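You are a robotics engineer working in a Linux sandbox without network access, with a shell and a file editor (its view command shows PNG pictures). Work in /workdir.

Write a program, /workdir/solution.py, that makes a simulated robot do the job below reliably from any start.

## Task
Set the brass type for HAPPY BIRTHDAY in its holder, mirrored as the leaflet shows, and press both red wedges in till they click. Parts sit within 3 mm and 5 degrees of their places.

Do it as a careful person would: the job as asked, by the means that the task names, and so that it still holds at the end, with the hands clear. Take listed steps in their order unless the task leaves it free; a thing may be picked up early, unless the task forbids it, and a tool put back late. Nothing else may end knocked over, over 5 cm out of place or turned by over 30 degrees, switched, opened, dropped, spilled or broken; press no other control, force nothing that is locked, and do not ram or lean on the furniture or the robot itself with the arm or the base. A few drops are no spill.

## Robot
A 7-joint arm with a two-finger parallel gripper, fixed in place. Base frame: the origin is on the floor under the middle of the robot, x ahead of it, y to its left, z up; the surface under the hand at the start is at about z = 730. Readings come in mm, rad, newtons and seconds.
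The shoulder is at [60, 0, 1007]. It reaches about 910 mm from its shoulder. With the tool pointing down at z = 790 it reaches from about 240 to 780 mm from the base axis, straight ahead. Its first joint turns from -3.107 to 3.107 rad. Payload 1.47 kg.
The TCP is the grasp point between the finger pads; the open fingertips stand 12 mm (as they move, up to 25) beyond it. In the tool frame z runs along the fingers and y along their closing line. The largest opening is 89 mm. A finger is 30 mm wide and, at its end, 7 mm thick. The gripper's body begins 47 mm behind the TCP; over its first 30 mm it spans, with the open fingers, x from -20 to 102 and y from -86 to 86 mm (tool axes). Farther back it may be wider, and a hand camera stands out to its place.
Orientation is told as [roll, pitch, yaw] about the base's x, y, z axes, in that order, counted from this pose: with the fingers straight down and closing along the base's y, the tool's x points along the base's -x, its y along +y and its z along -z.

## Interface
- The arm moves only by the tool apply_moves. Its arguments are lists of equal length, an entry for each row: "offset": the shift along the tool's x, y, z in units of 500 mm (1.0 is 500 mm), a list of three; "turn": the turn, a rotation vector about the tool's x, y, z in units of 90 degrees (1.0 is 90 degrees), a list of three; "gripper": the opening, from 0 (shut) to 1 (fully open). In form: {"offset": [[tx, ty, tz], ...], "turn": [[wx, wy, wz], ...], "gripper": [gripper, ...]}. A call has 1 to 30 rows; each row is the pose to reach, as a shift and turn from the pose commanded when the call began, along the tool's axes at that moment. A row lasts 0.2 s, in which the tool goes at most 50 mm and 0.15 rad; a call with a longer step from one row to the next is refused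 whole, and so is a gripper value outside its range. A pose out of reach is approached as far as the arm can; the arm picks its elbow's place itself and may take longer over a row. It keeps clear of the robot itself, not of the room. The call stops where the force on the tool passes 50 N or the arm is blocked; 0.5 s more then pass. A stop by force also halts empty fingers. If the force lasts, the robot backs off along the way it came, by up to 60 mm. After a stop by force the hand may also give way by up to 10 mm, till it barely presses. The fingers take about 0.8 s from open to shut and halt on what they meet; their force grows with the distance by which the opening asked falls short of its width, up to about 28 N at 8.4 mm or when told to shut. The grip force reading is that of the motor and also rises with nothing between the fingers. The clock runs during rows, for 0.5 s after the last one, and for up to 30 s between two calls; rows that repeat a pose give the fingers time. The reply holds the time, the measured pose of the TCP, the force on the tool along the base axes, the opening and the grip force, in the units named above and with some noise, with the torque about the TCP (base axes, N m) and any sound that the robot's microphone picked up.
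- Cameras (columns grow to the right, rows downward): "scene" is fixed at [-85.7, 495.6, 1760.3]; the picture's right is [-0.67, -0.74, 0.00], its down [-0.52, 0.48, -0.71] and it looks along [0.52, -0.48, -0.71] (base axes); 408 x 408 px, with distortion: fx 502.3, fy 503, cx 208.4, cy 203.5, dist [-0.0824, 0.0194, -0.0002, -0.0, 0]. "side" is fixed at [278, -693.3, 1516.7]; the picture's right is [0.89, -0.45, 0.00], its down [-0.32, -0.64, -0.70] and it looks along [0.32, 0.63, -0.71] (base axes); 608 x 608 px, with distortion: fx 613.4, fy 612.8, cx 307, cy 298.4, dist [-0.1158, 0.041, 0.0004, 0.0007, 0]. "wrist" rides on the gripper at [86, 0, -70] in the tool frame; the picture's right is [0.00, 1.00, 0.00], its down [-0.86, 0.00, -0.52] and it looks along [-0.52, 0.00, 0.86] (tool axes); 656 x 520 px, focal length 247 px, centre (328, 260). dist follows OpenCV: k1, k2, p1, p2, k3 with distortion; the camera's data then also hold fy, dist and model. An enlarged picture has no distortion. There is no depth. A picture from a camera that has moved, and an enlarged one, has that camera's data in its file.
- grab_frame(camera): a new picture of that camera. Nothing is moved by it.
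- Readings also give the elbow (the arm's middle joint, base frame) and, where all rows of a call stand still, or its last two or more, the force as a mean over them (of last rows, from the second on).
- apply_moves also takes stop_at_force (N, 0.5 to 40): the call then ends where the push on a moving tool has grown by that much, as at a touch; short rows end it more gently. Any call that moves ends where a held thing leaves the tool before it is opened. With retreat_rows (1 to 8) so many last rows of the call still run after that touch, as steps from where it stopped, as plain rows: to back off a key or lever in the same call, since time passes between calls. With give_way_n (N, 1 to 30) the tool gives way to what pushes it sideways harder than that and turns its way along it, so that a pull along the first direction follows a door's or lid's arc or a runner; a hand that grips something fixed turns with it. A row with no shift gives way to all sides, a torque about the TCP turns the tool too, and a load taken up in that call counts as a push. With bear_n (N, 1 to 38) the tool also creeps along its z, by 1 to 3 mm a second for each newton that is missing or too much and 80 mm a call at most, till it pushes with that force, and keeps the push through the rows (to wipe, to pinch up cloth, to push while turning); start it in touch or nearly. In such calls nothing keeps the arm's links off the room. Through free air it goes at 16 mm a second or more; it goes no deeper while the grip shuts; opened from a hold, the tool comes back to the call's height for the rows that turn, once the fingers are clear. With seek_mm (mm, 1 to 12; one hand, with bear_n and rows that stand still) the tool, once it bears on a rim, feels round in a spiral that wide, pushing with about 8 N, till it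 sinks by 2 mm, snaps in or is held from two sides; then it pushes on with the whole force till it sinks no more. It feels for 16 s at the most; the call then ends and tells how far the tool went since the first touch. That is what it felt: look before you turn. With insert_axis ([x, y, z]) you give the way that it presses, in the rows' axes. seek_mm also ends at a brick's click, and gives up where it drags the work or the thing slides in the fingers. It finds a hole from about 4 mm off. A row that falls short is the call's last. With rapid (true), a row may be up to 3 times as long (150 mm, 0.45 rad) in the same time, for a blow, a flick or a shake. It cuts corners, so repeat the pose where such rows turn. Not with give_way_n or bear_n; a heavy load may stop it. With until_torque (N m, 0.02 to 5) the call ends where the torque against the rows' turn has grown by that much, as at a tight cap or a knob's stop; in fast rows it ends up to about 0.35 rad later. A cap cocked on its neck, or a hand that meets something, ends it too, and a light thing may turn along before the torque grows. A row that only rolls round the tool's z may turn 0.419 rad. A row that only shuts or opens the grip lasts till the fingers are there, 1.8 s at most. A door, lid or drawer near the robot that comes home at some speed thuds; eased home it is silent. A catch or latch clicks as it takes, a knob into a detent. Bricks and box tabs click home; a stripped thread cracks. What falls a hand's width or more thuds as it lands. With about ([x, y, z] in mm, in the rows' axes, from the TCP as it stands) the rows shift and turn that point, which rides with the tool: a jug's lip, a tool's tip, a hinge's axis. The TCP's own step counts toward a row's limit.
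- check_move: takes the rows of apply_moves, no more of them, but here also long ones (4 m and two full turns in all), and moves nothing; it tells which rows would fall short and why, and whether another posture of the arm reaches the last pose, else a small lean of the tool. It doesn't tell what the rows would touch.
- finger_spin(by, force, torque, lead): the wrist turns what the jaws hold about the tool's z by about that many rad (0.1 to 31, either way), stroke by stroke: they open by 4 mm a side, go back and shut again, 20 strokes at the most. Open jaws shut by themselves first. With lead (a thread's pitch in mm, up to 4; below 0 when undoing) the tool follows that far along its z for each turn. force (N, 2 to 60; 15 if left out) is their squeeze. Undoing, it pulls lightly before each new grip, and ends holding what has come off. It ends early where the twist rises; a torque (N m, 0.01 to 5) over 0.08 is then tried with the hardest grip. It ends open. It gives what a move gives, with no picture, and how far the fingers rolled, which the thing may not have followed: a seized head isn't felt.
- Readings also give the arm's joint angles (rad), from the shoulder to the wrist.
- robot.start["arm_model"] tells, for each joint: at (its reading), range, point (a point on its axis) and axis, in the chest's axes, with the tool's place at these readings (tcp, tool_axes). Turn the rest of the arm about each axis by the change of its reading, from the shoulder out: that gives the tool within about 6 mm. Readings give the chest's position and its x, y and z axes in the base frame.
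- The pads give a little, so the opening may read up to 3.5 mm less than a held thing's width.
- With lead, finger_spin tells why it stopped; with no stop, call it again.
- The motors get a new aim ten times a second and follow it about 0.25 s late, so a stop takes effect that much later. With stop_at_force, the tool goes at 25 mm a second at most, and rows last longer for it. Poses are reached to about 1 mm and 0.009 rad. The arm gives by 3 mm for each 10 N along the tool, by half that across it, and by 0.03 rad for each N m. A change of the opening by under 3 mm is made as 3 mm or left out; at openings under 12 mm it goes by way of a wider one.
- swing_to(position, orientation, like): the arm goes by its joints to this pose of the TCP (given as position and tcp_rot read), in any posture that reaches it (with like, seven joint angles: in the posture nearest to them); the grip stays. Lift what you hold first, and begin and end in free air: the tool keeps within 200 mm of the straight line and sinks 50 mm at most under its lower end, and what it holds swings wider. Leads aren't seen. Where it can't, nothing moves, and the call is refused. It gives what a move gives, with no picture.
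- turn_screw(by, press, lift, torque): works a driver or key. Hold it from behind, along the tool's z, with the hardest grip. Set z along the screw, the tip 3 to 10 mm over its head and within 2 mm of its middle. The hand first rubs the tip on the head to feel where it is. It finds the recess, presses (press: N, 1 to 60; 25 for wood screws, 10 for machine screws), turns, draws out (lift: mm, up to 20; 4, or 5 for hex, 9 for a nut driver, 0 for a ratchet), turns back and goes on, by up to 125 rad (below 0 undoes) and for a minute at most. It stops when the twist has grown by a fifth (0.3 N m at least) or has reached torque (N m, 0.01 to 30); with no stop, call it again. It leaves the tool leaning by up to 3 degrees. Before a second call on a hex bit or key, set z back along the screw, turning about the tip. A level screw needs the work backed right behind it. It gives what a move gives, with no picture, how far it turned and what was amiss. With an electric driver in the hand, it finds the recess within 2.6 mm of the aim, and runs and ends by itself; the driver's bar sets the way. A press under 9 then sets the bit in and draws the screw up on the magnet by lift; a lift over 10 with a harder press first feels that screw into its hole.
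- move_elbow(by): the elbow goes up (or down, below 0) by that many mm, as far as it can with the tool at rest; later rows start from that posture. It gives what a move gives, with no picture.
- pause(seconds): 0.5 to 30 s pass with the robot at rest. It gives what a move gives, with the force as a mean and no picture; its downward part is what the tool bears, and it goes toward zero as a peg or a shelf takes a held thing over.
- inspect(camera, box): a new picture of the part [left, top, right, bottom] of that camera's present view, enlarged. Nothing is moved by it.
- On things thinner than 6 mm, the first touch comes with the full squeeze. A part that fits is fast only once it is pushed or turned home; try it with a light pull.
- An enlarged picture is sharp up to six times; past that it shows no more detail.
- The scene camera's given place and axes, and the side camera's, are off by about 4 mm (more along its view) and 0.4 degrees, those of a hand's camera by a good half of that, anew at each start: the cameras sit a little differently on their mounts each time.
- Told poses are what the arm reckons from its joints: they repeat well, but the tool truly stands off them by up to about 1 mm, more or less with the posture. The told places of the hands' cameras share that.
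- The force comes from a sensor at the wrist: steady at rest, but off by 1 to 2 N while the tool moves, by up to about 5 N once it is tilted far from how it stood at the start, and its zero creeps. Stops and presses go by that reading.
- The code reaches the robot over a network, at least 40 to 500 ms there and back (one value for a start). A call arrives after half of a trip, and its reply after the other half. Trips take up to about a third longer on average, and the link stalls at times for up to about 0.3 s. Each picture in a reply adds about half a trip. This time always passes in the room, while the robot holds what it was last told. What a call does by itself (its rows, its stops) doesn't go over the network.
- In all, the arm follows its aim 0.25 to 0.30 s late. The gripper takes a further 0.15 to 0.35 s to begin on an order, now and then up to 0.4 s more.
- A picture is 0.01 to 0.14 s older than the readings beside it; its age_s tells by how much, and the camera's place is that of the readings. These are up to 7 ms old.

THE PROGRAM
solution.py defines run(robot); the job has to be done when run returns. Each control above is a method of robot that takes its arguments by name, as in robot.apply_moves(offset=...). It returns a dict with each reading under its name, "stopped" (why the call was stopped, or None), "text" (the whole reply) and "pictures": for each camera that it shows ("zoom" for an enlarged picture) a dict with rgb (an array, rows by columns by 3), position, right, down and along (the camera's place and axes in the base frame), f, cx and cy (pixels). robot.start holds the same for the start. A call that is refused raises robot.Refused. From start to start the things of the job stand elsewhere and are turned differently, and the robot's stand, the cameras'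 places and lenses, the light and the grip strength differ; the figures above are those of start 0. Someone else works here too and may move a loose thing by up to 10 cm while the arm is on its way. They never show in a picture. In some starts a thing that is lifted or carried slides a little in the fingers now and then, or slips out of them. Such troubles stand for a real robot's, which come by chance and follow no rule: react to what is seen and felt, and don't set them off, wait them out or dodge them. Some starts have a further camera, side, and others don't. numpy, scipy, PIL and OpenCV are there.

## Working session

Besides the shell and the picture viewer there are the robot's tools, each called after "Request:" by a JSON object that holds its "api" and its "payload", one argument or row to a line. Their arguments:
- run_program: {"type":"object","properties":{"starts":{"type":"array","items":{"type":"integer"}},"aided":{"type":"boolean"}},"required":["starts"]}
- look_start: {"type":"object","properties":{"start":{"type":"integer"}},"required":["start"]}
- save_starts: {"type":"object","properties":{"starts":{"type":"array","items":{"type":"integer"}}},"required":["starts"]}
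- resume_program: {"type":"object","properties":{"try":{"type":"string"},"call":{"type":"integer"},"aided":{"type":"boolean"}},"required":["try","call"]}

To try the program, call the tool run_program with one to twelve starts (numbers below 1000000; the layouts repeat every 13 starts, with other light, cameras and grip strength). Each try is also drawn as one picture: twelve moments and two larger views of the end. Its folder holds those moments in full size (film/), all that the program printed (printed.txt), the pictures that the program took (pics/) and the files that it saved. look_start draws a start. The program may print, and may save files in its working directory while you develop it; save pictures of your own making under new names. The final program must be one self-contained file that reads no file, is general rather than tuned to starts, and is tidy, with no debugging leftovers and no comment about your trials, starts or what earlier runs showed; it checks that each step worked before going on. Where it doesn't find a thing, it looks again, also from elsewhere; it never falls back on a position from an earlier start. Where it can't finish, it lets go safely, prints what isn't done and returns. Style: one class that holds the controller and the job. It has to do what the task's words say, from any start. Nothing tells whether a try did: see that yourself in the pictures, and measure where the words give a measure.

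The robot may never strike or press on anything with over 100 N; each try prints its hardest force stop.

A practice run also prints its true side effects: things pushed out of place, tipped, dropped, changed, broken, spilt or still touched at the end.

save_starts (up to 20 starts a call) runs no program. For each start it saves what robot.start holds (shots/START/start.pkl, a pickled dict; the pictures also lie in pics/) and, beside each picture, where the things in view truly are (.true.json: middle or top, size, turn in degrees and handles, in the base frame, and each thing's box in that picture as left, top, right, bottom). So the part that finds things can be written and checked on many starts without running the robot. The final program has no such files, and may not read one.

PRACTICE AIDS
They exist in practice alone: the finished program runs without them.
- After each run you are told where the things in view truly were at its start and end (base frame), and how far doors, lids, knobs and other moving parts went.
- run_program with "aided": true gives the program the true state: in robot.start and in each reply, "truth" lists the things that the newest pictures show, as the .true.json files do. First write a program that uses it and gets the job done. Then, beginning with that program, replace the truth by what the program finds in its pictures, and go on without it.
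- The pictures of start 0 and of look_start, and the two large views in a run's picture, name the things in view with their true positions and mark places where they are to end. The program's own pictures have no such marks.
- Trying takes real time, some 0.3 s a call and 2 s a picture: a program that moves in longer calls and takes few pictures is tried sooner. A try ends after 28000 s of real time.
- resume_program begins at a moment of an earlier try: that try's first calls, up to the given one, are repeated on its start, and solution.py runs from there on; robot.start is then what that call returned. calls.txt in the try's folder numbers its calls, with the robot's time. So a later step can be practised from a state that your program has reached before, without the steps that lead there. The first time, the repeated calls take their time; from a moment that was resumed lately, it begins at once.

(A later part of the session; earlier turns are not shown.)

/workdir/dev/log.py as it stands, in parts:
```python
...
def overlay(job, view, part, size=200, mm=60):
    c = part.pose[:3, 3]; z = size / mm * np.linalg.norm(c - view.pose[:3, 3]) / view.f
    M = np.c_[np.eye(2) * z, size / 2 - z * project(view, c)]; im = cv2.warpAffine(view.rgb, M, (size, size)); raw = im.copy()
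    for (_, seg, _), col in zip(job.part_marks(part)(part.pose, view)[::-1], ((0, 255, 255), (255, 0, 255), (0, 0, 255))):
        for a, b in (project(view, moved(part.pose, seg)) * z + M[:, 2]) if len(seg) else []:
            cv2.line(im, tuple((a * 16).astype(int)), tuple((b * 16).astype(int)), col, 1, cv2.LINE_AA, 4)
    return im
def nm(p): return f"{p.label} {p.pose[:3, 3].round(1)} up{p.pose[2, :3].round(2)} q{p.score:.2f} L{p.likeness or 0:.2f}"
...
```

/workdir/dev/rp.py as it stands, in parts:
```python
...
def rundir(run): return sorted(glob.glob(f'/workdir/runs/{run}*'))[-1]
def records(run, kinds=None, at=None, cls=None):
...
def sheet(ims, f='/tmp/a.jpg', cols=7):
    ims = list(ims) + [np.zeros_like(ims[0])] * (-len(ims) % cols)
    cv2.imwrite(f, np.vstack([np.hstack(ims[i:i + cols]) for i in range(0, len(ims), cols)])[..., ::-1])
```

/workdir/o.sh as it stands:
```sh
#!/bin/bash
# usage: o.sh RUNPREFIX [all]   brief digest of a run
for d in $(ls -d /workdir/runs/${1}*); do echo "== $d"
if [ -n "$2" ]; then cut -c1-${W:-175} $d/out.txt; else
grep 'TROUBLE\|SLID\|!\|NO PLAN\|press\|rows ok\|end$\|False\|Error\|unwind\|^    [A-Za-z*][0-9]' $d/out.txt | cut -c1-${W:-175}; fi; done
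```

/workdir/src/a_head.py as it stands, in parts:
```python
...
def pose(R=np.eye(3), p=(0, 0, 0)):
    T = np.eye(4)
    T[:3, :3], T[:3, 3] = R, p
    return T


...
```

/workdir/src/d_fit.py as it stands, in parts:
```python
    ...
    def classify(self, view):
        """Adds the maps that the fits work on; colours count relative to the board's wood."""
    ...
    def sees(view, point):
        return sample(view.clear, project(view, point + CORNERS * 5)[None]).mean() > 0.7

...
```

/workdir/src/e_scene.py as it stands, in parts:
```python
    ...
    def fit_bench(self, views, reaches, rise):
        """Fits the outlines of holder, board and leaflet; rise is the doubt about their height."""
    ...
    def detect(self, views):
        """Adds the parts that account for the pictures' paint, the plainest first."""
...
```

Request:
{"api": "run_program", "payload": {
  "starts": [0,2,10,12]
}}

```text
start 0: the program ran to its end; ended at 1248 s after 948 calls; force stops 0; side effects: none; picture: runs/025_start0/film.png
truly, at the start (base frame, mm): star type middle [511.0, -305.0, 751.0], turned 174.0 degrees; letter h type middle [672.0, 153.0, 751.0], turned 13.0 degrees; letter a type middle [522.0, -403.0, 751.0], turned 10.0 degrees; letter p type middle [764.0, -278.0, 739.0], turned 179.0 degrees; letter p type middle [574.0, 122.0, 751.0], turned -154.0 degrees; letter y type middle [528.0, 181.0, 751.0], turned -58.0 degrees; star type middle [609.0, -431.0, 751.0], turned 118.0 degrees; letter b type middle [735.0, 70.0, 751.0], turned -28.0 degrees; letter i type middle [733.0, -321.0, 751.0], turned 138.0 degrees; letter r type middle [580.0, -343.0, 751.0], turned -27.0 degrees; letter t type middle [599.0, 63.0, 751.0],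 turned 137.0 degrees; letter h type middle [507.0, 94.0, 751.0], turned -127.0 degrees; letter d type middle [759.0, 168.0, 746.0], turned 131.0 degrees; letter a type middle [690.0, -284.0, 751.0], turned 80.0 degrees; letter y type middle [643.0, -251.0, 751.0], turned -55.0 degrees; locking wedge middle [610.0, 12.0, 746.0], turned -93.0 degrees
truly, at the end (base frame, mm): star type middle [607.0, -177.0, 759.0], turned -90.0 degrees; letter h type middle [608.0, -153.0, 759.0], turned -90.0 degrees; letter a type middle [563.0, -67.0, 759.0], turned -90.0 degrees; letter p type middle [608.0, -93.0, 759.0], turned -90.0 degrees; letter p type middle [608.0, -112.0, 759.0], turned -90.0 degrees; letter y type middle [563.0, -46.0, 759.0], turned -90.0 degrees; star type middle [607.0, -50.0, 759.0], turned -90.0 degrees; letter b type middle [563.0, -181.0, 759.0], turned -90.0 degrees; letter i type middle [563.0, -165.0, 759.0], turned -90.0 degrees; letter r type middle [564.0, -149.0, 759.0], turned -90.0 degrees; letter t type middle [563.0, -129.0, 759.0], turned -90.0 degrees; letter h type middle [564.0, -109.0, 759.0], turned -90.0 degrees; letter d type middle [563.0, -88.0, 759.0], turned -90.0 degrees; letter a type middle [607.0, -132.0, 759.0], turned -90.0 degrees; letter y type middle [608.0, -74.0, 759.0], turned -90.0 degrees; locking wedge middle [608.0, -27.0, 757.0], turned 90.0 degrees
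Starting afresh: the arm stopped on its way (stopped in row 27: the held thing left the tool; the commanded pose is now the measured one).
Starting afresh: no P is to be had.
Starting afresh: a part is not where it was.
Starting afresh: a part is not where it was.
Starting afresh: a part is not where it was.
Starting afresh: a part does not show clearly.
Starting afresh: no wedge is to be had.
Starting afresh: no wedge is to be had.
Starting afresh: no wedge is to be had.
Starting afresh: no wedge is to be had.
Both rows are set and locked.
#################

start 2: the program ran to its end; ended at 1539 s after 895 calls; force stops 0; side effects: none; picture: runs/025_start2/film.png
truly, at the start (base frame, mm): star type middle [705.0, -157.0, 751.0], turned -65.0 degrees; letter h type middle [637.0, 442.0, 751.0], turned -60.0 degrees; letter a type middle [520.0, 40.0, 741.0], turned 22.0 degrees; letter p type middle [644.0, 313.0, 751.0], turned -48.0 degrees; letter p type middle [745.0, 497.0, 739.0], turned -89.0 degrees; letter y type middle [550.0, 417.0, 751.0], turned -58.0 degrees; star type middle [559.0, -155.0, 751.0], turned 81.0 degrees; letter b type middle [723.0, 358.0, 751.0], turned 165.0 degrees; letter i type middle [706.0, -22.0, 751.0], turned -102.0 degrees; letter r type middle [549.0, 287.0, 751.0], turned -126.0 degrees; letter t type middle [784.0, 312.0, 751.0], turned 89.0 degrees; letter h type middle [788.0, 466.0, 751.0], turned -36.0 degrees; letter d type middle [562.0, 167.0, 751.0], turned 100.0 degrees; letter a type middle [772.0, -17.0, 751.0], turned 15.0 degrees; letter y type middle [647.0, -69.0, 751.0], turned 62.0 degrees; locking wedge middle [630.0, -13.0, 746.0], turned -87.0 degrees
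truly, at the end (base frame, mm): star type middle [657.0, 73.0, 759.0], turned 90.0 degrees; letter h type middle [657.0, 97.0, 759.0], turned -90.0 degrees; letter a type middle [460.0, 280.0, 741.0], turned 40.0 degrees; letter p type middle [657.0, 139.0, 759.0], turned -90.0 degrees; letter p type middle [657.0, 157.0, 759.0], turned -90.0 degrees; letter y type middle [657.0, 177.0, 759.0], turned -90.0 degrees; star type middle [657.0, 200.0, 759.0], turned 90.0 degrees; letter b type middle [613.0, 69.0, 759.0], turned -90.0 degrees; letter i type middle [613.0, 85.0, 759.0], turned 90.0 degrees; letter r type middle [613.0, 101.0, 759.0], turned -90.0 degrees; letter t type middle [613.0, 121.0, 759.0], turned -90.0 degrees; letter h type middle [613.0, 141.0, 759.0], turned -90.0 degrees; letter d type middle [613.0, 162.0, 759.0], turned -90.0 degrees; letter a type middle [657.0, 119.0, 759.0], turned -90.0 degrees; letter y type middle [647.0, -69.0, 751.0], turned 62.0 degrees; locking wedge middle [630.0, -13.0, 746.0], turned -89.0 degrees
Starting afresh: no P is to be had.
Starting afresh: a part is not where it was.
Starting afresh: the arm stopped on its way (stopped in row 4: the held thing left the tool; the commanded pose is now the measured one).
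Starting afresh: no clear way.
Starting afresh: no clear way.
Starting afresh: no clear way.
Starting afresh: no clear way.
Starting afresh: no clear way.
Starting afresh: no A is to be had.
Starting afresh: no clear way.
Starting afresh: no clear way.
Not done: set the A, set the Y, set the wedge, set the wedge, press a wedge home, press a wedge home
#############....

start 10: the program ran to its end; ended at 1095 s after 855 calls; force stops 0; side effects: none; picture: runs/025_start10/film.png
truly, at the start (base frame, mm): star type middle [499.0, -149.0, 751.0], turned 104.0 degrees; letter h type middle [534.0, 367.0, 751.0], turned -125.0 degrees; letter a type middle [589.0, -224.0, 751.0], turned 132.0 degrees; letter p type middle [635.0, -30.0, 751.0], turned -110.0 degrees; letter p type middle [508.0, 175.0, 751.0], turned -63.0 degrees; letter y type middle [732.0, 450.0, 743.0], turned 168.0 degrees; star type middle [695.0, -145.0, 751.0], turned 88.0 degrees; letter b type middle [700.0, 315.0, 751.0], turned -92.0 degrees; letter i type middle [693.0, -29.0, 751.0], turned 89.0 degrees; letter r type middle [519.0, -66.0, 751.0], turned -6.0 degrees; letter t type middle [690.0, 269.0, 751.0], turned 107.0 degrees; letter h type middle [639.0, 456.0, 740.0], turned 70.0 degrees; letter d type middle [670.0, 453.0, 740.0], turned -85.0 degrees; letter a type middle [716.0, -82.0, 751.0], turned 117.0 degrees; letter y type middle [620.0, -125.0, 751.0], turned 5.0 degrees; locking wedge middle [613.0, 273.0, 746.0], turned 31.0 degrees
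truly, at the end (base frame, mm): star type middle [608.0, 23.0, 759.0], turned -90.0 degrees; letter h type middle [608.0, 48.0, 759.0], turned -90.0 degrees; letter a type middle [608.0, 69.0, 759.0], turned -90.0 degrees; letter p type middle [608.0, 89.0, 759.0], turned -90.0 degrees; letter p type middle [608.0, 107.0, 759.0], turned -90.0 degrees; letter y type middle [564.0, 154.0, 759.0], turned -90.0 degrees; star type middle [608.0, 151.0, 759.0], turned -90.0 degrees; letter b type middle [563.0, 20.0, 759.0], turned -90.0 degrees; letter i type middle [563.0, 36.0, 759.0], turned 90.0 degrees; letter r type middle [564.0, 52.0, 759.0], turned -90.0 degrees; letter t type middle [564.0, 71.0, 759.0], turned -90.0 degrees; letter h type middle [563.0, 91.0, 759.0], turned -90.0 degrees; letter d type middle [564.0, 112.0, 759.0], turned -90.0 degrees; letter a type middle [564.0, 133.0, 759.0], turned -90.0 degrees; letter y type middle [607.0, 127.0, 759.0], turned -90.0 degrees; locking wedge middle [564.0, 173.0, 757.0], turned 90.0 degrees
Starting afresh: no wedge is to be had.
Starting afresh: no wedge is to be had.
Starting afresh: no wedge is to be had.
Starting afresh: no wedge is to be had.
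Starting afresh: no wedge is to be had.
Starting afresh: no wedge is to be had.
Starting afresh: no wedge is to be had.
Both rows are set and locked.
#################

start 12: the program ran to its end; ended at 1604 s after 1231 calls; force stops 0; side effects: none; picture: runs/025_start12/film.png
truly, at the start (base frame, mm): star type middle [766.0, -255.0, 743.0], turned -97.0 degrees; letter h type middle [498.0, 253.0, 751.0], turned 126.0 degrees; letter a type middle [566.0, -270.0, 751.0], turned -116.0 degrees; letter p type middle [624.0, -77.0, 751.0], turned 95.0 degrees; letter p type middle [584.0, 386.0, 747.0], turned 28.0 degrees; letter y type middle [511.0, 151.0, 751.0], turned -147.0 degrees; star type middle [512.0, -91.0, 751.0], turned -23.0 degrees; letter b type middle [655.0, 223.0, 751.0], turned 94.0 degrees; letter i type middle [757.0, -133.0, 736.0], turned 180.0 degrees; letter r type middle [476.0, -227.0, 740.0], turned 47.0 degrees; letter t type middle [736.0, 170.0, 751.0], turned -147.0 degrees; letter h type middle [531.0, 361.0, 751.0], turned -1.0 degrees; letter d type middle [715.0, 331.0, 751.0], turned -117.0 degrees; letter a type middle [610.0, 205.0, 751.0], turned 40.0 degrees; letter y type middle [620.0, -175.0, 751.0], turned 5.0 degrees; locking wedge middle [755.0, -78.0, 737.0], turned 2.0 degrees
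truly, at the end (base frame, mm): star type middle [607.0, 101.0, 759.0], turned -90.0 degrees; letter h type middle [607.0, -3.0, 759.0], turned -90.0 degrees; letter a type middle [563.0, 83.0, 759.0], turned -90.0 degrees; letter p type middle [607.0, 39.0, 759.0], turned -90.0 degrees; letter p type middle [608.0, 57.0, 759.0], turned -90.0 degrees; letter y type middle [563.0, 104.0, 759.0], turned -90.0 degrees; star type middle [607.0, -27.0, 759.0], turned 90.0 degrees; letter b type middle [563.0, -30.0, 759.0], turned -90.0 degrees; letter i type middle [564.0, -15.0, 759.0], turned 90.0 degrees; letter r type middle [563.0, 1.0, 759.0], turned -90.0 degrees; letter t type middle [563.0, 21.0, 759.0], turned -90.0 degrees; letter h type middle [563.0, 41.0, 759.0], turned -90.0 degrees; letter d type middle [563.0, 62.0, 759.0], turned -90.0 degrees; letter a type middle [608.0, 19.0, 759.0], turned -90.0 degrees; letter y type middle [608.0, 77.0, 759.0], turned -90.0 degrees; locking wedge middle [564.0, 123.0, 757.0], turned -90.0 degrees
Starting afresh: no * is to be had.
Starting afresh: no clear way.
Starting afresh: a part does not show clearly.
Starting afresh: no I is to be had.
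Starting afresh: no clear way.
Starting afresh: no clear way.
Starting afresh: no clear way.
Starting afresh: no clear way.
Starting afresh: the arm stopped on its way (stopped in row 4: the held thing left the tool; the commanded pose is now the measured one).
Starting afresh: no clear way.
Starting afresh: no clear way.
The part is set down where it is: no clear way.
Starting afresh: the fingers did not get hold of a part as planned.
Both rows are set and locked.
#################
```

```bash
cd /workdir; W=150 ./o.sh 025_start0 | grep -v unwind;  W=150 ./o.sh 025_start10 | grep -v unwind | tail -32 | head -12; grep -c unwind runs/025*/out.txt
```

```text
== /workdir/runs/025_start0
    w0.65 w0.65 N0.74 D0.87 *0.88 I0.86 K0.91 Y0.90 A0.93 B0.93 *0.87 Y0.89 H0.93 H0.89 A0.89 E0.94 R0.92 T0.92 P0.88
   ! 157 stopped in row 27: the held thing left the tool; the command {} [-0.7  0.4  0. ]
[157 243s] TROUBLE RuntimeError('the arm stopped on its way (stopped in row 27: the held thing left the tool; the commanded pose is now the ['put', 't
    w0.65 w0.64 D0.83 I0.69 I0.87 *0.91 Y0.92 K0.92 B0.93 Y0.90 A0.87 H0.88 T0.90 E0.94 R0.92
[198 271s] TROUBLE RuntimeError('no P is to be had') []
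    w0.64 w0.61 D0.86 N0.84 *0.91 I0.86 K0.91 Y0.91 B0.90 Y0.89 A0.89 H0.87 E0.94 T0.92 R0.90
[345 502s] TROUBLE RuntimeError('a part is not where it was') ['pick', 'relocate', 'relocate']
    w0.64 w0.64 D0.91 I0.85 K0.90 Y0.90 A0.88 H0.91 E0.95 T0.92 R0.91
[387 538s] TROUBLE RuntimeError('a part is not where it was') ['pick', 'relocate', 'relocate']
    w0.62 w0.63 N0.51 I0.86 K0.91 Y0.87 A0.86 H0.88 T0.92 E0.95 R0.92
[428 577s] TROUBLE RuntimeError('a part is not where it was') ['pick', 'relocate', 'relocate']
    w0.64 w0.65 D0.82 K0.91 I0.86 Y0.88 A0.87 H0.91 E0.94 T0.92 R0.92
[618 856s] NO PLAN wedge [ 400.4 -320.8  735.6] up[ 1. -0.  0.] q0.64 L0.00
[640 898s] TROUBLE RuntimeError('a part does not show clearly') ['pick']
    w0.62 w0.68 K0.90 E0.94
   ! 698 None {'heard': 'snap'} [-7.9  0.8 17.8]
[699 966s] press True
[712 984s] NO PLAN wedge [ 400.1 -319.9  736.9] up[ 1.  0. -0.] q0.62 L0.00
[712 984s] TROUBLE RuntimeError('no wedge is to be had') []
    w0.61 K0.90 E0.95
[760 1031s] NO PLAN wedge [ 399.9 -320.1  736.8] up[-1.  0. -0.] q0.61 L0.00
[760 1031s] TROUBLE RuntimeError('no wedge is to be had') []
    w0.62 K0.90 E0.94
[811 1081s] NO PLAN wedge [ 420.5 -299.7  737.2] up[1. 0. 0.] q0.62 L0.00
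[811 1081s] TROUBLE RuntimeError('no wedge is to be had') []
    w0.62 K0.92 E0.94
[861 1130s] NO PLAN wedge [ 420.4 -299.9  736.7] up[ 1.  0. -0.] q0.62 L0.00
[861 1130s] TROUBLE RuntimeError('no wedge is to be had') []
    w0.62 K0.91 E0.95
   ! 943 None {'heard': 'snap'} [-8.1  0.8 17.5]
[944 1245s] press True
[948 1248s] rows ok
[948 1248s] end
[255 366s]   hold SLID [-0.95  0.9   1.29] 0.3 q0.73 L0.00 w23.0
[326 486s]   hold SLID [-0.67  0.92 -0.59] -1.1 q0.42 L0.00 w23.0
[326 486s]   hold SLID [-2.1   1.12  1.51] -0.4 q0.80 L0.00 w23.0
[432 666s]   hold SLID [0.4  0.01 0.39] -4.0 q0.49 L0.00 w25.4
[432 666s]   hold SLID [-0.15  0.    0.98] -3.8 q0.49 L0.00 w25.4
   ! 443 None {'heard': 'snap'} [-10.4  -4.   23.1]
[444 687s] press True
[457 704s] NO PLAN wedge [420.1 300.5 737. ] up[-1. -0. -0.] q0.62 L0.00
[457 704s] TROUBLE RuntimeError('no wedge is to be had') []
    w0.62 K0.91 E0.92
[508 751s] NO PLAN wedge [420.  300.  736.9] up[1. 0. 0.] q0.62 L0.00
[508 751s] TROUBLE RuntimeError('no wedge is to be had') []
runs/025_start0/out.txt:12
runs/025_start10/out.txt:7
runs/025_start12/out.txt:13
runs/025_start2/out.txt:10
```

```bash
cd /workdir && W=170 ./o.sh 025_start0 1 | grep -v 'feel\|holder \[\|unwind\|seated\|survey' | awk -F'[][ ]' '$2>=110 && $2<=200 || $2>=335 && $2<=450 || $2>=595 && $2<=715' 
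```

```text
[113 151s] round None [ 761.8 -278.9  740.9] up[ 0. -0. -1.] q0.74 L0.00 -> R [ 762.3 -278.2  738.4] up[-1.   -0.02  0.02] q0.71 L0.67
[113 151s] plan None [ 762.1 -278.3  738.5] up[-1. -0. -0.] q0.80 L0.00 -> mat[ 420. -300.  739.] up[-1.  0.  0.] merit 96 w26/37 tilt 15/15 tw -0.4/-0.3 g[-25.9   0.   -
[115 159s]   hover d [-0.51  0.57 -0.4 ] 0.1deg q0.91 L0.00
[121 169s]   hold  [-0.14  0.   -0.13] 0.1 q1.00 L0.00 w25.1
[134 193s] round None [ 420.  -300.5  738.5] up[-1.  0.  0.] q0.80 L0.00 -> P [ 421.  -300.8  738.9] up[-1.  0. -0.] q0.81 L0.93
[134 193s] plan P [ 421.  -300.8  738.9] up[-1.  0. -0.] q0.81 L0.93 -> mat[ 420. -300.  741.] up[0. 0. 1.] merit 102 w25/33 tilt 30/60 tw -0.3/-1.8 g[-24.4   0.   17.7] 
[137 201s]   hover d [-0.64  0.55 -0.32] 0.5deg q0.71 L0.94
[143 213s]   hold  [-0.56  0.03 -0.5 ] -1.9 q0.96 L0.95 w25.1
[148 220s] plan P [ 419.6 -300.3  740. ] up[0. 0. 1.] q0.81 L0.93 -> SLOT merit 141 w25/33 tilt 0/0 tw 1.4/-1.7 g[-8.1  0.  26.6] 0.3s
[152 230s]   hover d [-0.35 -0.45 -0.12] 0.2deg q0.95 L0.95
[157 243s] TROUBLE RuntimeError('the arm stopped on its way (stopped in row 27: the held thing left the tool; the commanded pose is now the ['put', 'travel', 'move']
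[198 271s] TROUBLE RuntimeError('no P is to be had') []
[336 489s]   hold  [-0.13 -0.   -0.12] -0.3 q0.93 L0.80 w25.1
[343 499s] plan I [ 733.  -320.6  749.5] up[-0.  0.  1.] q0.86 L0.97 -> SLOT merit 130 w25/33 tilt 10/10 tw 0.3/-1.9 g[-8.3  0.  28.2] 0.5s
[345 502s]   hover d [ 0.21 -0.43 -0.21] 0.2deg q0.87 L0.77
[345 502s] TROUBLE RuntimeError('a part is not where it was') ['pick', 'relocate', 'relocate']
[385 530s] plan I [ 732.6 -320.3  749.1] up[0. 0. 1.] q0.85 L0.96 -> SLOT merit 130 w25/33 tilt 10/10 tw 0.3/-1.9 g[-8.3  0.  28.2] 0.4s
[387 538s]   hover d [-0.1  -1.04 -0.29] 0.3deg q0.88 L0.76
[387 538s] TROUBLE RuntimeError('a part is not where it was') ['pick', 'relocate', 'relocate']
[426 567s] plan I [ 732.9 -320.3  749.3] up[ 0. -0.  1.] q0.86 L0.93 -> SLOT merit 130 w25/33 tilt 10/10 tw 0.3/-1.9 g[-8.3  0.  28.2] 0.4s
[428 577s]   hover d [-0.01 -0.59 -0.2 ] 0.2deg q0.91 L0.76
[428 577s] TROUBLE RuntimeError('a part is not where it was') ['pick', 'relocate', 'relocate']
[598 825s]   hold  [-0.14  0.   -0.13] -0.3 q0.91 L0.75 w25.1
[605 834s] plan wedge [ 719.8 -236.6  746.2] up[ 1. -0. -0.] q0.64 L0.00 -> mat[ 400. -320.  737.] up[1. 0. 0.] merit 92 w25/33 tilt 0/0 tw -0.1/-0.1 g[22.   0.   3.4] 0.
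[607 839s]   hover d [ 0.62 -0.73  0.19] 0.3deg q0.85 L0.00
[613 849s]   hold  [ 0.1  -0.    0.09] 1.5 q0.68 L0.00 w25.1
[618 856s] NO PLAN wedge [ 400.4 -320.8  735.6] up[ 1. -0.  0.] q0.64 L0.00
[618 856s] plan wedge [610.   12.4 746.2] up[ 1.  0. -0.] q0.65 L0.00 -> mat[ 300. -360.  740.] up[0. 0. 1.] merit 97 w25/33 tilt 60/30 tw 1.6/1.1 g[22.2  0.  21.6] 0.3s
[620 861s]   hover d [-0.09 -0.19  0.39] 0.2deg q0.78 L0.00
[626 874s]   hold  [0.13 0.08 0.13] 0.2 q0.77 L0.00 w25.1
[631 881s] plan wedge [ 299.5 -360.1  738.7] up[-0. -0.  1.] q0.65 L0.00 -> SLOT merit 135 w25/33 tilt 0/0 tw 1.1/1.5 g[-9.9  0.  26.8] 0.3s
[634 885s]   hover d [2.46 2.48 0.26] 180.0deg q0.64 L0.00
[634 885s] plan wedge [ 302.  -357.6  739. ] up[ 0.  0. -1.] q0.65 L0.00 -> mat[ 420. -240.  743.] up[0. 1. 0.] merit 69 w14/22 tilt 55/35 tw -0.5/-1.4 g[  0.   18.6 -21.
[636 890s]   hover d [-1.95 -1.77  0.25] 180.0deg q0.65 L0.00
[636 890s] plan wedge [ 300.  -359.4  739.2] up[0. 0. 1.] q0.65 L0.00 -> SLOT merit 135 w25/33 tilt 0/0 tw 1.1/1.5 g[-9.9  0.  26.8] 0.3s
[640 898s]   hover d [1.68 1.51 0.33] 180.0deg q0.67 L0.00
[640 898s] TROUBLE RuntimeError('a part does not show clearly') ['pick']
[680 927s] plan wedge [ 300.5 -359.5  740. ] up[ 0. -0.  1.] q0.68 L0.00 -> SLOT merit 133 w25/33 tilt 0/0 tw -2.1/1.5 g[-9.9  0.  26.8] 0.3s
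[682 933s]   hover d [-0.51  0.12  0.47] 1.0deg q0.85 L0.00
[688 947s]   hold  [-0.01 -0.02 -0.01] 0.1 q0.99 L0.00 w25.1
[699 966s] press True
[699 966s] plan wedge [ 399.9 -320.5  736.9] up[ 1. -0. -0.] q0.62 L0.00 -> mat[ 400. -320.  737.] up[1. 0. 0.] merit 92 w25/33 tilt 0/0 tw -0.1/-0.1 g[22.   0.   3.4] 0.
[701 969s]   hover d [ 0.32 -0.12  0.41] 0.1deg q0.75 L0.00
[707 977s]   hold  [0.05 0.   0.05] 1.4 q0.63 L0.00 w25.1
[712 984s] NO PLAN wedge [ 400.1 -319.9  736.9] up[ 1.  0. -0.] q0.62 L0.00
[712 984s] TROUBLE RuntimeError('no wedge is to be had') []
```

```bash
cd /workdir && cat > /tmp/t.py <<'EOF'
exec(open('dev/rp.py').read())
ims=[]
for n,kind,s,args in records('025_start0',['survey']):
    if 157<n<200:
        s.survey_views=V=[s.classify(v) for v in s.views]
        s.fit_bench(V,(6,3,1.5,1),5); s.parts=[]; s.detect(V)
        for p in s.parts:
            if p.label in ('I',None) and p.pose[0,3]<700:
                print(n,nm(p)); W=[v for v in V if s.sees(v,p.pose[:3,3])]
                ims+=([overlay(s,v,p,200,70) for v in W]+[np.zeros((200,200,3),np.uint8)]*7)[:7]
s1=cv2.imread(rundir('025_start0')+'/sheet1.jpg')[...,::-1]; s2=cv2.imread(rundir('025_start0')+'/sheet2.jpg')[...,::-1]; print(s1.shape,s2.shape)
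sheet(ims); a=cv2.imread('/tmp/a.jpg'); cv2.imwrite('/tmp/a.jpg',np.vstack([a,s1[-400:,:,::-1],s2[:200,:,::-1]]))
EOF
python /tmp/t.py
```

```text
159 I [ 559.8 -137.   761.9] up[-0.89  0.    0.45] q0.69 L0.80
(1000, 1400, 3) (1000, 1400, 3)
```

View /tmp/a.jpg

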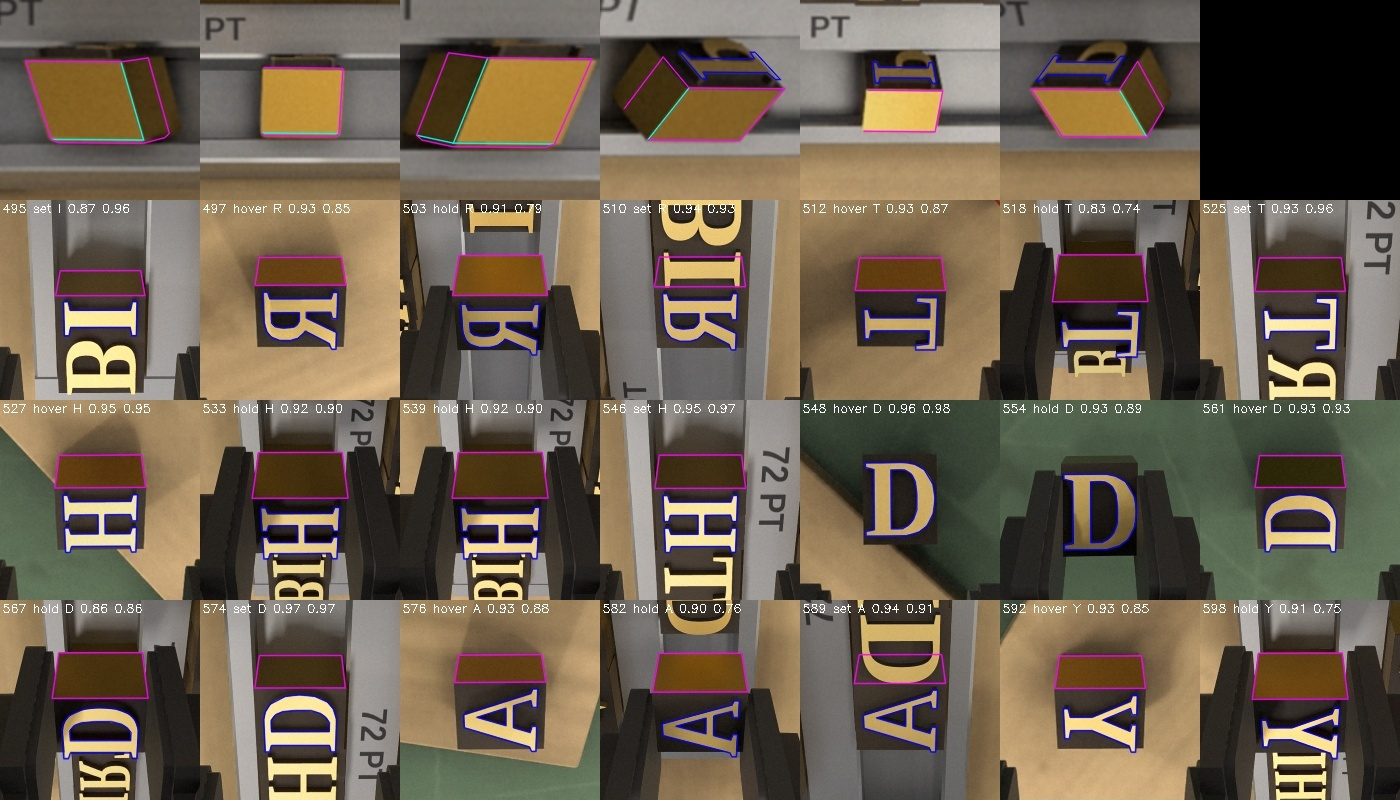

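```bash
cd /workdir && W=150 ./o.sh 025_start0 1 | awk -F'[][ ]' '$2>=532 && $2<=546'; echo; W=200 ./o.sh 025_start2 1 | grep -v 'feel\|holder \[\|unwind\|seated\|survey\|hold  \|SLOT\|hover d' | head -60
```

```text
[533 719s]   hold  [-0.02  0.01 -0.02] -0.5 q0.92 L0.90 w25.1
[534 719s]   holder [ 585.02 -104.8   758.12] [-0.03 -0.01  0.01] m0.86
[536 723s]   feel [-0.17  0.71 10.82] F [-0.1 -0.7 -0.9]
[539 725s]   hold  [-0.03 -0.01 -0.03] -0.6 q0.92 L0.90 w25.1
[540 725s]   holder [ 585.16 -105.07  758.27] [-0.01 -0.01 -0.09] m0.88
[542 729s]   feel [ 0.09 -0.04  1.97] F [-0.3 -0.4  0. ]
[543 731s]   feel [ 0.09  0.96 -0.2 ] F [-0.2  2.2 -0.2]
[546 734s]   seated H True [ 0.36  0.05 -0.88] [-0.02  1.11  0.09] q0.95 L0.97
[546 734s] plan D [759.5 168.2 745.4] up[0.22 0.24 0.95] q0.82 L0.97 -> mat[ 420. -240.  741.] up[0. 0. 1.] merit 121 w21/29 tilt 20/30 tw -0.5/-1.8 g

== /workdir/runs/025_start2
[6 9s] cal [ 88.26   0.94 -73.12] [-0.15 -0.05  0.19]
    w0.69 w0.62 N0.61 N0.73 H0.84 A0.93 K0.91 *0.89 I0.85 Y0.84 H0.92 R0.86 *0.94 T0.91 B0.93 E0.95 P0.93 D0.91 Y0.88
[119 198s] round None [744.6 495.9 739.7] up[ 0. -0. -1.] q0.61 L0.00 -> None [744.4 494.8 738. ] up[ 0.13 -0.02 -0.99] q0.64 L0.00
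[127 218s] round None [522.   40.3 740.8] up[ 1.  0. -0.] q0.73 L0.00 -> A [521.4  40.  740.9] up[-1.  0.  0.] q0.83 L0.92
[127 218s] NO PLAN None [744.4 494.8 738. ] up[ 0.13 -0.02 -0.99] q0.64 L0.00
[127 218s] TROUBLE RuntimeError('no P is to be had') []
    w0.69 w0.65 N0.79 N0.72 H0.84 K0.92 I0.85 *0.94 Y0.83 T0.91 R0.83 B0.94 E0.96 D0.89 Y0.90
[178 293s] round None [744.6 495.4 739.1] up[-1. -0. -0.] q0.79 L0.00 -> None [743.6 495.8 739.7] up[ 0. -0. -1.] q0.65 L0.00
[186 315s] round None [522.   40.1 740.4] up[ 1. -0. -0.] q0.72 L0.00 -> A [521.3  40.  740.7] up[-1. -0. -0.] q0.82 L0.89
[186 315s] plan None [743.6 495.8 739.7] up[ 0. -0. -1.] q0.65 L0.00 -> mat[460. 240. 740.] up[ 0.  0. -1.] merit 61 w20/31 tilt 60/60 tw 0.8/1.8 g[  0.   20.4 -28.2] 1.7s
[194 338s]   hold SLID [-0.78  0.86 -0.76] 1.9 q0.60 L0.00 w23.1
[194 338s]   hold SLID [-0.78  0.86 -0.76] 1.9 q0.60 L0.00 w23.1
[208 368s] round None [460.3 239.3 739.7] up[-0. -0. -1.] q0.65 L0.00 -> P [459.8 238.7 739.1] up[-1.  0. -0.] q0.80 L0.92
[208 368s] plan P [459.8 238.7 739.1] up[-1.  0. -0.] q0.80 L0.92 -> mat[460. 160. 740.] up[0. 0. 1.] merit 103 w25/33 tilt 40/50 tw 0.2/1.8 g[-23.4   0.   19.7] 0.3s
[293 538s] TROUBLE RuntimeError('a part is not where it was') ['pick', 'relocate', 'relocate']
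    w0.68 w0.63 N0.73 H0.89 K0.92 T0.91 I0.86 R0.81 D0.88 E0.95 Y0.90
   ! 358 stopped in row 4: the held thing left the tool; the commande {} [ 0.4  0.3 -0.1]
[358 641s] TROUBLE RuntimeError('the arm stopped on its way (stopped in row 4: the held thing left the tool; the commanded pose is now the  ['pick', 'move']
    w0.67 w0.62 N0.74 N0.58 H0.84 T0.91 K0.92 E0.95 Y0.91 D0.91
[411 716s] round None [521.9  40.1 740.9] up[ 1. -0. -0.] q0.74 L0.00 -> A [521.4  40.  741.1] up[-1. -0.  0.] q0.82 L0.92
[420 738s] round None [519.2 275.1 740.5] up[ 0.  0. -1.] q0.58 L0.00 -> R [518.9 274.8 740.3] up[-1.  0. -0.] q0.86 L0.95
[420 738s] plan R [518.9 274.8 740.3] up[-1.  0. -0.] q0.86 L0.95 -> mat[460. 280. 741.] up[0. 0. 1.] merit 106 w25/33 tilt 55/35 tw 0.7/0.6 g[-20.7   0.   21.1] 0.4s
[455 806s] plan T [783.8 312.5 749.6] up[ 0. -0.  1.] q0.91 L0.96 -> mat[460. 280. 741.] up[0. 0. 1.] merit 123 w19/27 tilt 20/20 tw 0.4/0.4 g[ 0.   9.2 25.5] 0.8s
[483 865s] plan H [787.8 465.4 749.6] up[ 0. -0.  1.] q0.84 L0.97 -> mat[460. 280. 741.] up[0. 0. 1.] merit 113 w21/29 tilt 45/45 tw -0.4/-1.7 g[  0.  -16.3  22.1] 1.7s
[527 965s] plan A [521.4  40.  741.1] up[-1. -0.  0.] q0.82 L0.92 -> mat[460. 160. 741.] up[0. 0. 1.] merit 108 w25/33 tilt 45/45 tw -0.2/-1.3 g[-21.1   0.   21.1] 0.4s
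[527 965s] TROUBLE RuntimeError('no clear way') ['pick', 'travel']
    w0.70 w0.63 N0.74 K0.92 E0.93 Y0.91
[574 1038s] round None [522.1  40.3 741. ] up[ 1. -0. -0.] q0.74 L0.00 -> A [521.6  40.1 741.3] up[-1.  0. -0.] q0.82 L0.92
[574 1038s] plan A [521.6  40.1 741.3] up[-1.  0. -0.] q0.82 L0.92 -> mat[460. 160. 741.] up[0. 0. 1.] merit 108 w25/33 tilt 45/45 tw -0.2/-1.3 g[-21.1   0.   21.1] 0.3s
[574 1038s] TROUBLE RuntimeError('no clear way') ['pick', 'travel']
    w0.69 w0.61 N0.72 K0.93 Y0.88 E0.96
[623 1113s] round None [522.2  40.1 740.9] up[-1. -0.  0.] q0.72 L0.00 -> A [521.4  40.1 741.3] up[-1.  0. -0.] q0.82 L0.92
[623 1113s] plan A [521.4  40.1 741.3] up[-1.  0. -0.] q0.82 L0.92 -> mat[460. 160. 741.] up[0. 0. 1.] merit 104 w25/29 tilt 45/45 tw -0.2/-1.3 g[-21.1   0.   21.1] 0.4s
[623 1113s] TROUBLE RuntimeError('no clear way') ['pick', 'travel']
    w0.70 w0.62 N0.73 K0.91 E0.93 Y0.88
[670 1186s] round None [522.1  40.  740.9] up[-1. -0.  0.] q0.73 L0.00 -> A [521.4  40.1 741.1] up[-1. -0.  0.] q0.82 L0.93
[670 1186s] plan A [521.4  40.1 741.1] up[-1. -0.  0.] q0.82 L0.93 -> mat[460. 160. 741.] up[0. 0. 1.] merit 99 w25/29 tilt 45/45 tw 2.9/1.8 g[-21.1   0.   21.1] 0.4s
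[670 1186s] TROUBLE RuntimeError('no clear way') ['pick', 'travel']
    w0.69 w0.62 N0.76 K0.92 E0.93 Y0.93
[716 1256s] round None [522.   40.1 740.9] up[ 1. -0.  0.] q0.76 L0.00 -> A [521.3  40.3 741.2] up[-1. -0.  0.] q0.82 L0.92
[716 1256s] plan A [521.3  40.3 741.2] up[-1. -0.  0.] q0.82 L0.92 -> mat[460. 160. 741.] up[0. 0. 1.] merit 99 w25/29 tilt 45/45 tw 2.9/1.8 g[-21.1   0.   21.1] 0.4s
[716 1256s] TROUBLE RuntimeError('no clear way') ['pick', 'travel']
    w0.70 w0.60 N0.72 K0.91 E0.93 Y0.87
[765 1330s] round None [522.2  40.4 740.9] up[-1. -0.  0.] q0.72 L0.00 -> A [521.4  40.2 741.2] up[-1. -0. -0.] q0.81 L0.93
[765 1330s] plan A [521.4  40.2 741.2] up[-1. -0. -0.] q0.81 L0.93 -> mat[460. 280. 741.] up[-1.  0.  0.] merit 92 w25/29 tilt 0/0 tw -0.2/-0.1 g[-27.6   0.    0.2] 0.4s
[778 1360s] NO PLAN A [460.  279.9 741.2] up[-1.  0.  0.] q0.81 L0.93
[778 1360s] TROUBLE RuntimeError('no A is to be had') []
    w0.68 w0.61 N0.80 K0.92 Y0.89 E0.92
[828 1431s] round None [460.  279.9 740.5] up[-1.  0. -0.] q0.80 L0.00 -> A [459.7 279.6 740.7] up[-1. -0.  0.] q0.82 L0.88
[828 1431s] plan A [459.7 279.6 740.7] up[-1. -0.  0.] q0.82 L0.88 -> mat[460. 280. 741.] up[-1.  0.  0.] merit 92 w25/33 tilt 25/25 tw -0.1/-0.1 g[-24.4   0.  -11.1] 0.3s
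[836 1450s]   hold SLID [ 0.22 -0.    0.2 ] 1.1 q0.58 L0.00 w25.2
[836 1450s]   hold SLID [-0.79 -0.01  1.07] 1.1 q0.66 L0.00 w25.2
[841 1459s] plan A [460.3 280.2 740.7] up[-1.  0.  0.] q0.82 L0.88 -> mat[460. 160. 740.] up[0. 0. 1.] merit 103 w25/33 tilt 45/45 tw 3.0/1.8 g[-21.1   0.   21.1] 0.2s
[841 1459s] TROUBLE RuntimeError('no clear way') ['pick', 'travel']
    w0.67 w0.63 N0.81 K0.93 E0.93 Y0.91
[894 1536s] round None [461.5 280.6 740.6] up[1. 0. 0.] q0.81 L0.00 -> A [461.  280.8 740.8] up[-1.  0. -0.] q0.82 L0.88
[894 1536s] plan A [461.  280.8 740.8] up[-1.  0. -0.] q0.82 L0.88 -> mat[460. 160. 740.] up[0. 0. 1.] merit 103 w25/33 tilt 45/45 tw 3.0/1.8 g[-21.1   0.   21.1] 0.4s
[894 1536s] TROUBLE RuntimeError('no clear way') ['pick', 'travel']
[895 1539s] end
```

```bash
cd /workdir && W=185 ./o.sh 025_start12 1 | grep -v 'feel\|holder \[\|unwind\|seated\|survey\|hold  \|SLOT\|hover d\|^    [A-Za-z*][0-9]' | sed 's/RuntimeError//; s/ L0.00//g; s/  */ /g' | head -64
```

```text
== /workdir/runs/025_start12
[6 7s] cal [ 82.42 -0.6 -65.73] [0.1 0.1 0.03]
[138 180s] hold SLID [ 1.22 -0.34 1. ] -4.1 q0.68 L0.70 w25.2
[138 180s] hold SLID [-0.87 -0.03 4.19] -2.6 q0.91 L0.86 w25.2
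[153 205s] round None [ 765.7 -255. 743.6] up[ 0. -1. 0.] q0.76 -> None [ 764.8 -254.7 742.5] up[ 0. -1. 0.] q0.78
[161 220s] round None [ 477.8 -226.7 740.5] up[1. 0. 0.] q0.86 -> R [ 477.2 -227.2 740.1] up[-1. -0. -0.] q0.83 L0.96
[169 236s] round None [ 757. -132.3 741.3] up[-0.8 0.03 -0.61] q0.34 -> I [ 757.5 -133.3 748.6] up[ 0.94 -0. -0.35] q0.25 L0.69
[169 236s] plan None [ 764.8 -254.7 742.5] up[ 0. -1. 0.] q0.78 -> mat[400. 320. 743.] up[ 0. -1. 0.] merit 98 w27/38 tilt 10/10 tw -0.2/-0.1 g[ 0. -28.3 -4.9] 0.4s
[191 278s] round None [400.7 320.4 742.5] up[-0. -1. -0.] q0.78 -> * [401. 320.9 742.6] up[ 0. 1. -0.] q0.75 L0.84
[191 278s] plan * [401. 320.9 742.6] up[ 0. 1. -0.] q0.75 L0.84 -> mat[420. 300. 741.] up[0. 0. 1.] merit 112 w27/35 tilt 40/50 tw -0.1/-1.6 g[ 0. 21.5 19.5] 0.4s
[194 286s] NO PLAN * [399.2 318.9 741.5] up[ 0.71 0.71 -0. ] q0.75 L0.84
[194 286s] plan None [ 755.9 -132.7 736. ] up[ 1. -0. 0.] q0.76 -> mat[ 480. -360. 737.] up[1. 0. 0.] merit 81 w26/37 tilt 20/20 tw -0.2/-0.4 g[25.3 0. -0.5] 0.8s
[207 309s] NO PLAN * [399.2 318.9 741.5] up[ 0.71 0.71 -0. ] q0.75 L0.84
[215 325s] round None [ 480. -360.7 736. ] up[ 1. -0. -0.] q0.76 -> I [ 480.1 -360.6 736.1] up[-1. 0. -0.] q0.80 L0.91
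[215 325s] NO PLAN * [399.2 318.9 741.5] up[ 0.71 0.71 -0. ] q0.75 L0.84
[215 325s] TROUBLE ('no * is to be had') []
[272 378s] round None [401.5 320.9 743.5] up[-0. 1. 0.] q0.74 -> * [400.6 320.8 741.8] up[-1. -0.01 -0.01] q0.56 L0.79
[280 395s] round None [ 477.7 -226.7 740.5] up[-1. -0. 0.] q0.76 -> R [ 477.3 -227.3 741.1] up[-1. 0. -0.] q0.83 L0.96
[288 409s] round None [ 480.5 -360.3 736.9] up[-1. -0. 0.] q0.75 -> I [ 480. -360.7 737.1] up[ 1. 0. -0.] q0.80 L0.90
[288 409s] plan None [400.9 320.7 743.8] up[ 0. -1. -0.] q0.79 -> mat[400. 320. 744.] up[ 0. -1. 0.] merit 97 w21/32 tilt 5/5 tw 1.5/0.8 g[ -2.7 -30.6 0. ] 0.3s
[297 426s] hold SLID [-0.11 0.71 -0.09] -0.2 q0.54 w23.0
[297 426s] hold SLID [-0.93 1.19 0.93] -0.2 q0.85 w23.0
[310 449s] round None [400.4 320.4 743.8] up[ 0. -1. 0.] q0.79 -> * [400.4 320.2 742.7] up[-0. -1. -0.01] q0.78 L0.58
[310 449s] plan None [400.4 320.2 743.8] up[-0. -1. -0.] q0.85 -> mat[420. 240. 745.] up[1. 0. 0.] merit 86 w20/31 tilt 45/45 tw 0.7/1.9 g[ 19.9 -21.5 0. ] 0.3s
[319 469s] hold SLID [-0.23 -0.05 -0.2 ] -3.9 q0.49 w23.0
[319 469s] hold SLID [-0.76 1.17 1.5 ] -0.5 q0.86 w23.0
[332 492s] round None [420.2 240. 744.6] up[1. 0. 0.] q0.85 -> * [420.2 239.6 743.8] up[-0.05 -1. 0.01] q0.57 L0.80
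[332 492s] plan None [419.9 239.7 744.7] up[ 1. 0. -0.] q0.80 -> mat[400. 320. 741.] up[ 0. 0. -1.] merit 86 w25/36 tilt 45/45 tw 0.3/-1.3 g[ 18.5 0. -20.2] 0.3s
[332 492s] TROUBLE ('no clear way') ['pick', 'travel']
[380 523s] plan * [420.4 239.8 744.3] up[-1. -0. -0.] q0.71 L0.87 -> mat[420. 300. 741.] up[0. 0. 1.] merit 113 w25/33 tilt 35/55 tw 0.2/1.8 g[-21.1 0. 18.6] 0.4s
[388 545s] hold SLID [-0.43 0.03 -0.38] -4.3 q0.86 L0.94 w25.2
[388 545s] hold SLID [-1.52 0.04 1.13] -3.5 q0.91 L0.95 w25.2
[399 564s] TROUBLE ('a part does not show clearly') ['pick']
[488 666s] round None [ 480.5 -360.8 737.1] up[-1. -0. -0.] q0.74 -> I [ 480.1 -360.7 736.6] up[ 1. 0. -0.] q0.80 L0.90
[488 666s] plan I [ 480.1 -360.7 736.6] up[ 1. 0. -0.] q0.80 L0.90 -> mat[420. 240. 737.] up[1. 0. 0.] merit 95 w25/33 tilt 0/0 tw -0.4/-0.1 g[22.9 0. 0.2] 0.3s
[501 688s] NO PLAN I [418.9 239.4 736.6] up[1. 0. 0.] q0.80 L0.90
[509 704s] round None [ 477.5 -227.1 741.1] up[-1. 0. 0.] q0.84 -> R [ 477.2 -227.2 740.6] up[-1. 0. 0.] q0.81 L0.96
[509 704s] NO PLAN I [418.9 239.4 736.6] up[1. 0. 0.] q0.80 L0.90
[509 704s] TROUBLE ('no I is to be had') []
[563 755s] round None [419.3 239.1 736.3] up[ 1. -0. -0.] q0.81 -> I [418.5 239. 736.7] up[ 1. -0. 0.] q0.80 L0.92
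[563 755s] plan I [418.5 239. 736.7] up[ 1. -0. 0.] q0.80 L0.92 -> mat[420. 300. 737.] up[1. 0. 0.] merit 96 w25/33 tilt 0/0 tw -0.1/-0.0 g[22.9 0. 0.2] 0.3s
[576 777s] plan I [420.3 300. 736.7] up[1. 0. 0.] q0.80 L0.92 -> mat[420. 300. 741.] up[0. 0. 1.] merit 87 w25/33 tilt 30/60 tw -0.0/1.8 g[24.2 0. 16.5] 0.2s
[612 837s] round None [ 477.6 -227.2 740.4] up[ 1. 0. -0.] q0.81 -> R [ 477.3 -227.2 740.6] up[-1. 0. 0.] q0.82 L0.96
[612 837s] plan R [ 477.3 -227.2 740.6] up[-1. 0. 0.] q0.82 L0.96 -> mat[420. 300. 741.] up[0. 0. 1.] merit 105 w25/33 tilt 45/45 tw -0.2/-1.4 g[-22. 0. 19.4] 0.3s
[612 837s] TROUBLE ('no clear way') ['pick', 'travel']
[665 888s] round None [ 477.7 -227.5 740.9] up[1. 0. 0.] q0.80 -> R [ 477.3 -227.3 741. ] up[-1. -0. -0.] q0.82 L0.96
[665 888s] plan R [ 477.3 -227.3 741. ] up[-1. -0. -0.] q0.82 L0.96 -> mat[ 420. -240. 741.] up[0. 0. 1.] merit 101 w25/33 tilt 40/50 tw 2.9/1.6 g[-22.2 0. 18.9] 0.4s
[665 888s] TROUBLE ('no clear way') ['pick', 'travel']
[719 938s] round None [ 477.5 -227.5 740.5] up[1. 0. 0.] q0.76 -> R [ 477.3 -227.3 740.5] up[-1. 0. 0.] q0.83 L0.96
[719 938s] plan R [ 477.3 -227.3 740.5] up[-1. 0. 0.] q0.83 L0.96 -> mat[420. 300. 741.] up[0. 0. 1.] merit 105 w25/33 tilt 45/45 tw -0.2/-1.4 g[-22. 0. 19.4] 0.3s
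[719 938s] TROUBLE ('no clear way') ['pick', 'travel']
[772 989s] round None [ 477.7 -226.7 740.3] up[ 1. -0. 0.] q0.81 -> R [ 477.3 -227.3 740.7] up[-1. 0. -0.] q0.82 L0.96
[772 989s] plan R [ 477.3 -227.3 740.7] up[-1. 0. -0.] q0.82 L0.96 -> mat[420. 300. 741.] up[0. 0. 1.] merit 105 w25/33 tilt 45/45 tw -0.2/-1.4 g[-22. 0. 19.4] 0.5s
[772 989s] TROUBLE ('no clear way') ['pick', 'travel']
[825 1040s] round None [ 477.4 -227.3 740.7] up[ 1. -0. 0.] q0.83 -> R [ 477.2 -227.2 740.8] up[-1. -0. 0.] q0.83 L0.96
[825 1040s] plan R [ 477.2 -227.2 740.8] up[-1. -0. 0.] q0.83 L0.96 -> mat[420. 300. 741.] up[-1. 0. 0.] merit 87 w25/29 tilt 5/5 tw 2.9/1.4 g[-26.5 0. 2.5] 0.4s
[838 1062s] plan R [420.2 300. 740.8] up[-1. 0. 0.] q0.83 L0.96 -> mat[420. 240. 741.] up[0. 0. 1.] merit 100 w25/29 tilt 55/35 tw -1.8/-1.1 g[-20.7 0. 21.1] 0.2s
[875 1127s] hold SLID [0.58 0.02 0.57] 4.7 q0.79 L0.86 w25.2
[875 1127s] hold SLID [0.58 0.02 0.57] 4.7 q0.79 L0.86 w25.2
 ! 920 stopped in row 4: the held thing left the tool; the commande {} [ 0.3 0. -0.2]
[920 1200s] TROUBLE ('the arm stopped on its way (stopped in row 4: the held thing left the tool; the commanded pose is now the ['pick', 'move']
[961 1224s] plan A [ 564.6 -264. 750.3] up[ 1. -0. 0.] q0.83 L0.85 -> mat[420. 300. 741.] up[0. 0. 1.] merit 106 w25/33 tilt 40/50 tw -1.6/-1.4 g[21.7 0. 19.9] 0.3s
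[1005 1295s] plan wedge [708.6 -98.6 746.4] up[-1. -0. 0.] q0.61 -> mat[420. 240. 741.] up[0. 0. 1.] merit 98 w25/33 tilt 60/30 tw -0.2/-0.1 g[-22.8 0. 21.1] 0.3s
[1005 1295s] TROUBLE ('no clear way') ['pick', 'travel']
```

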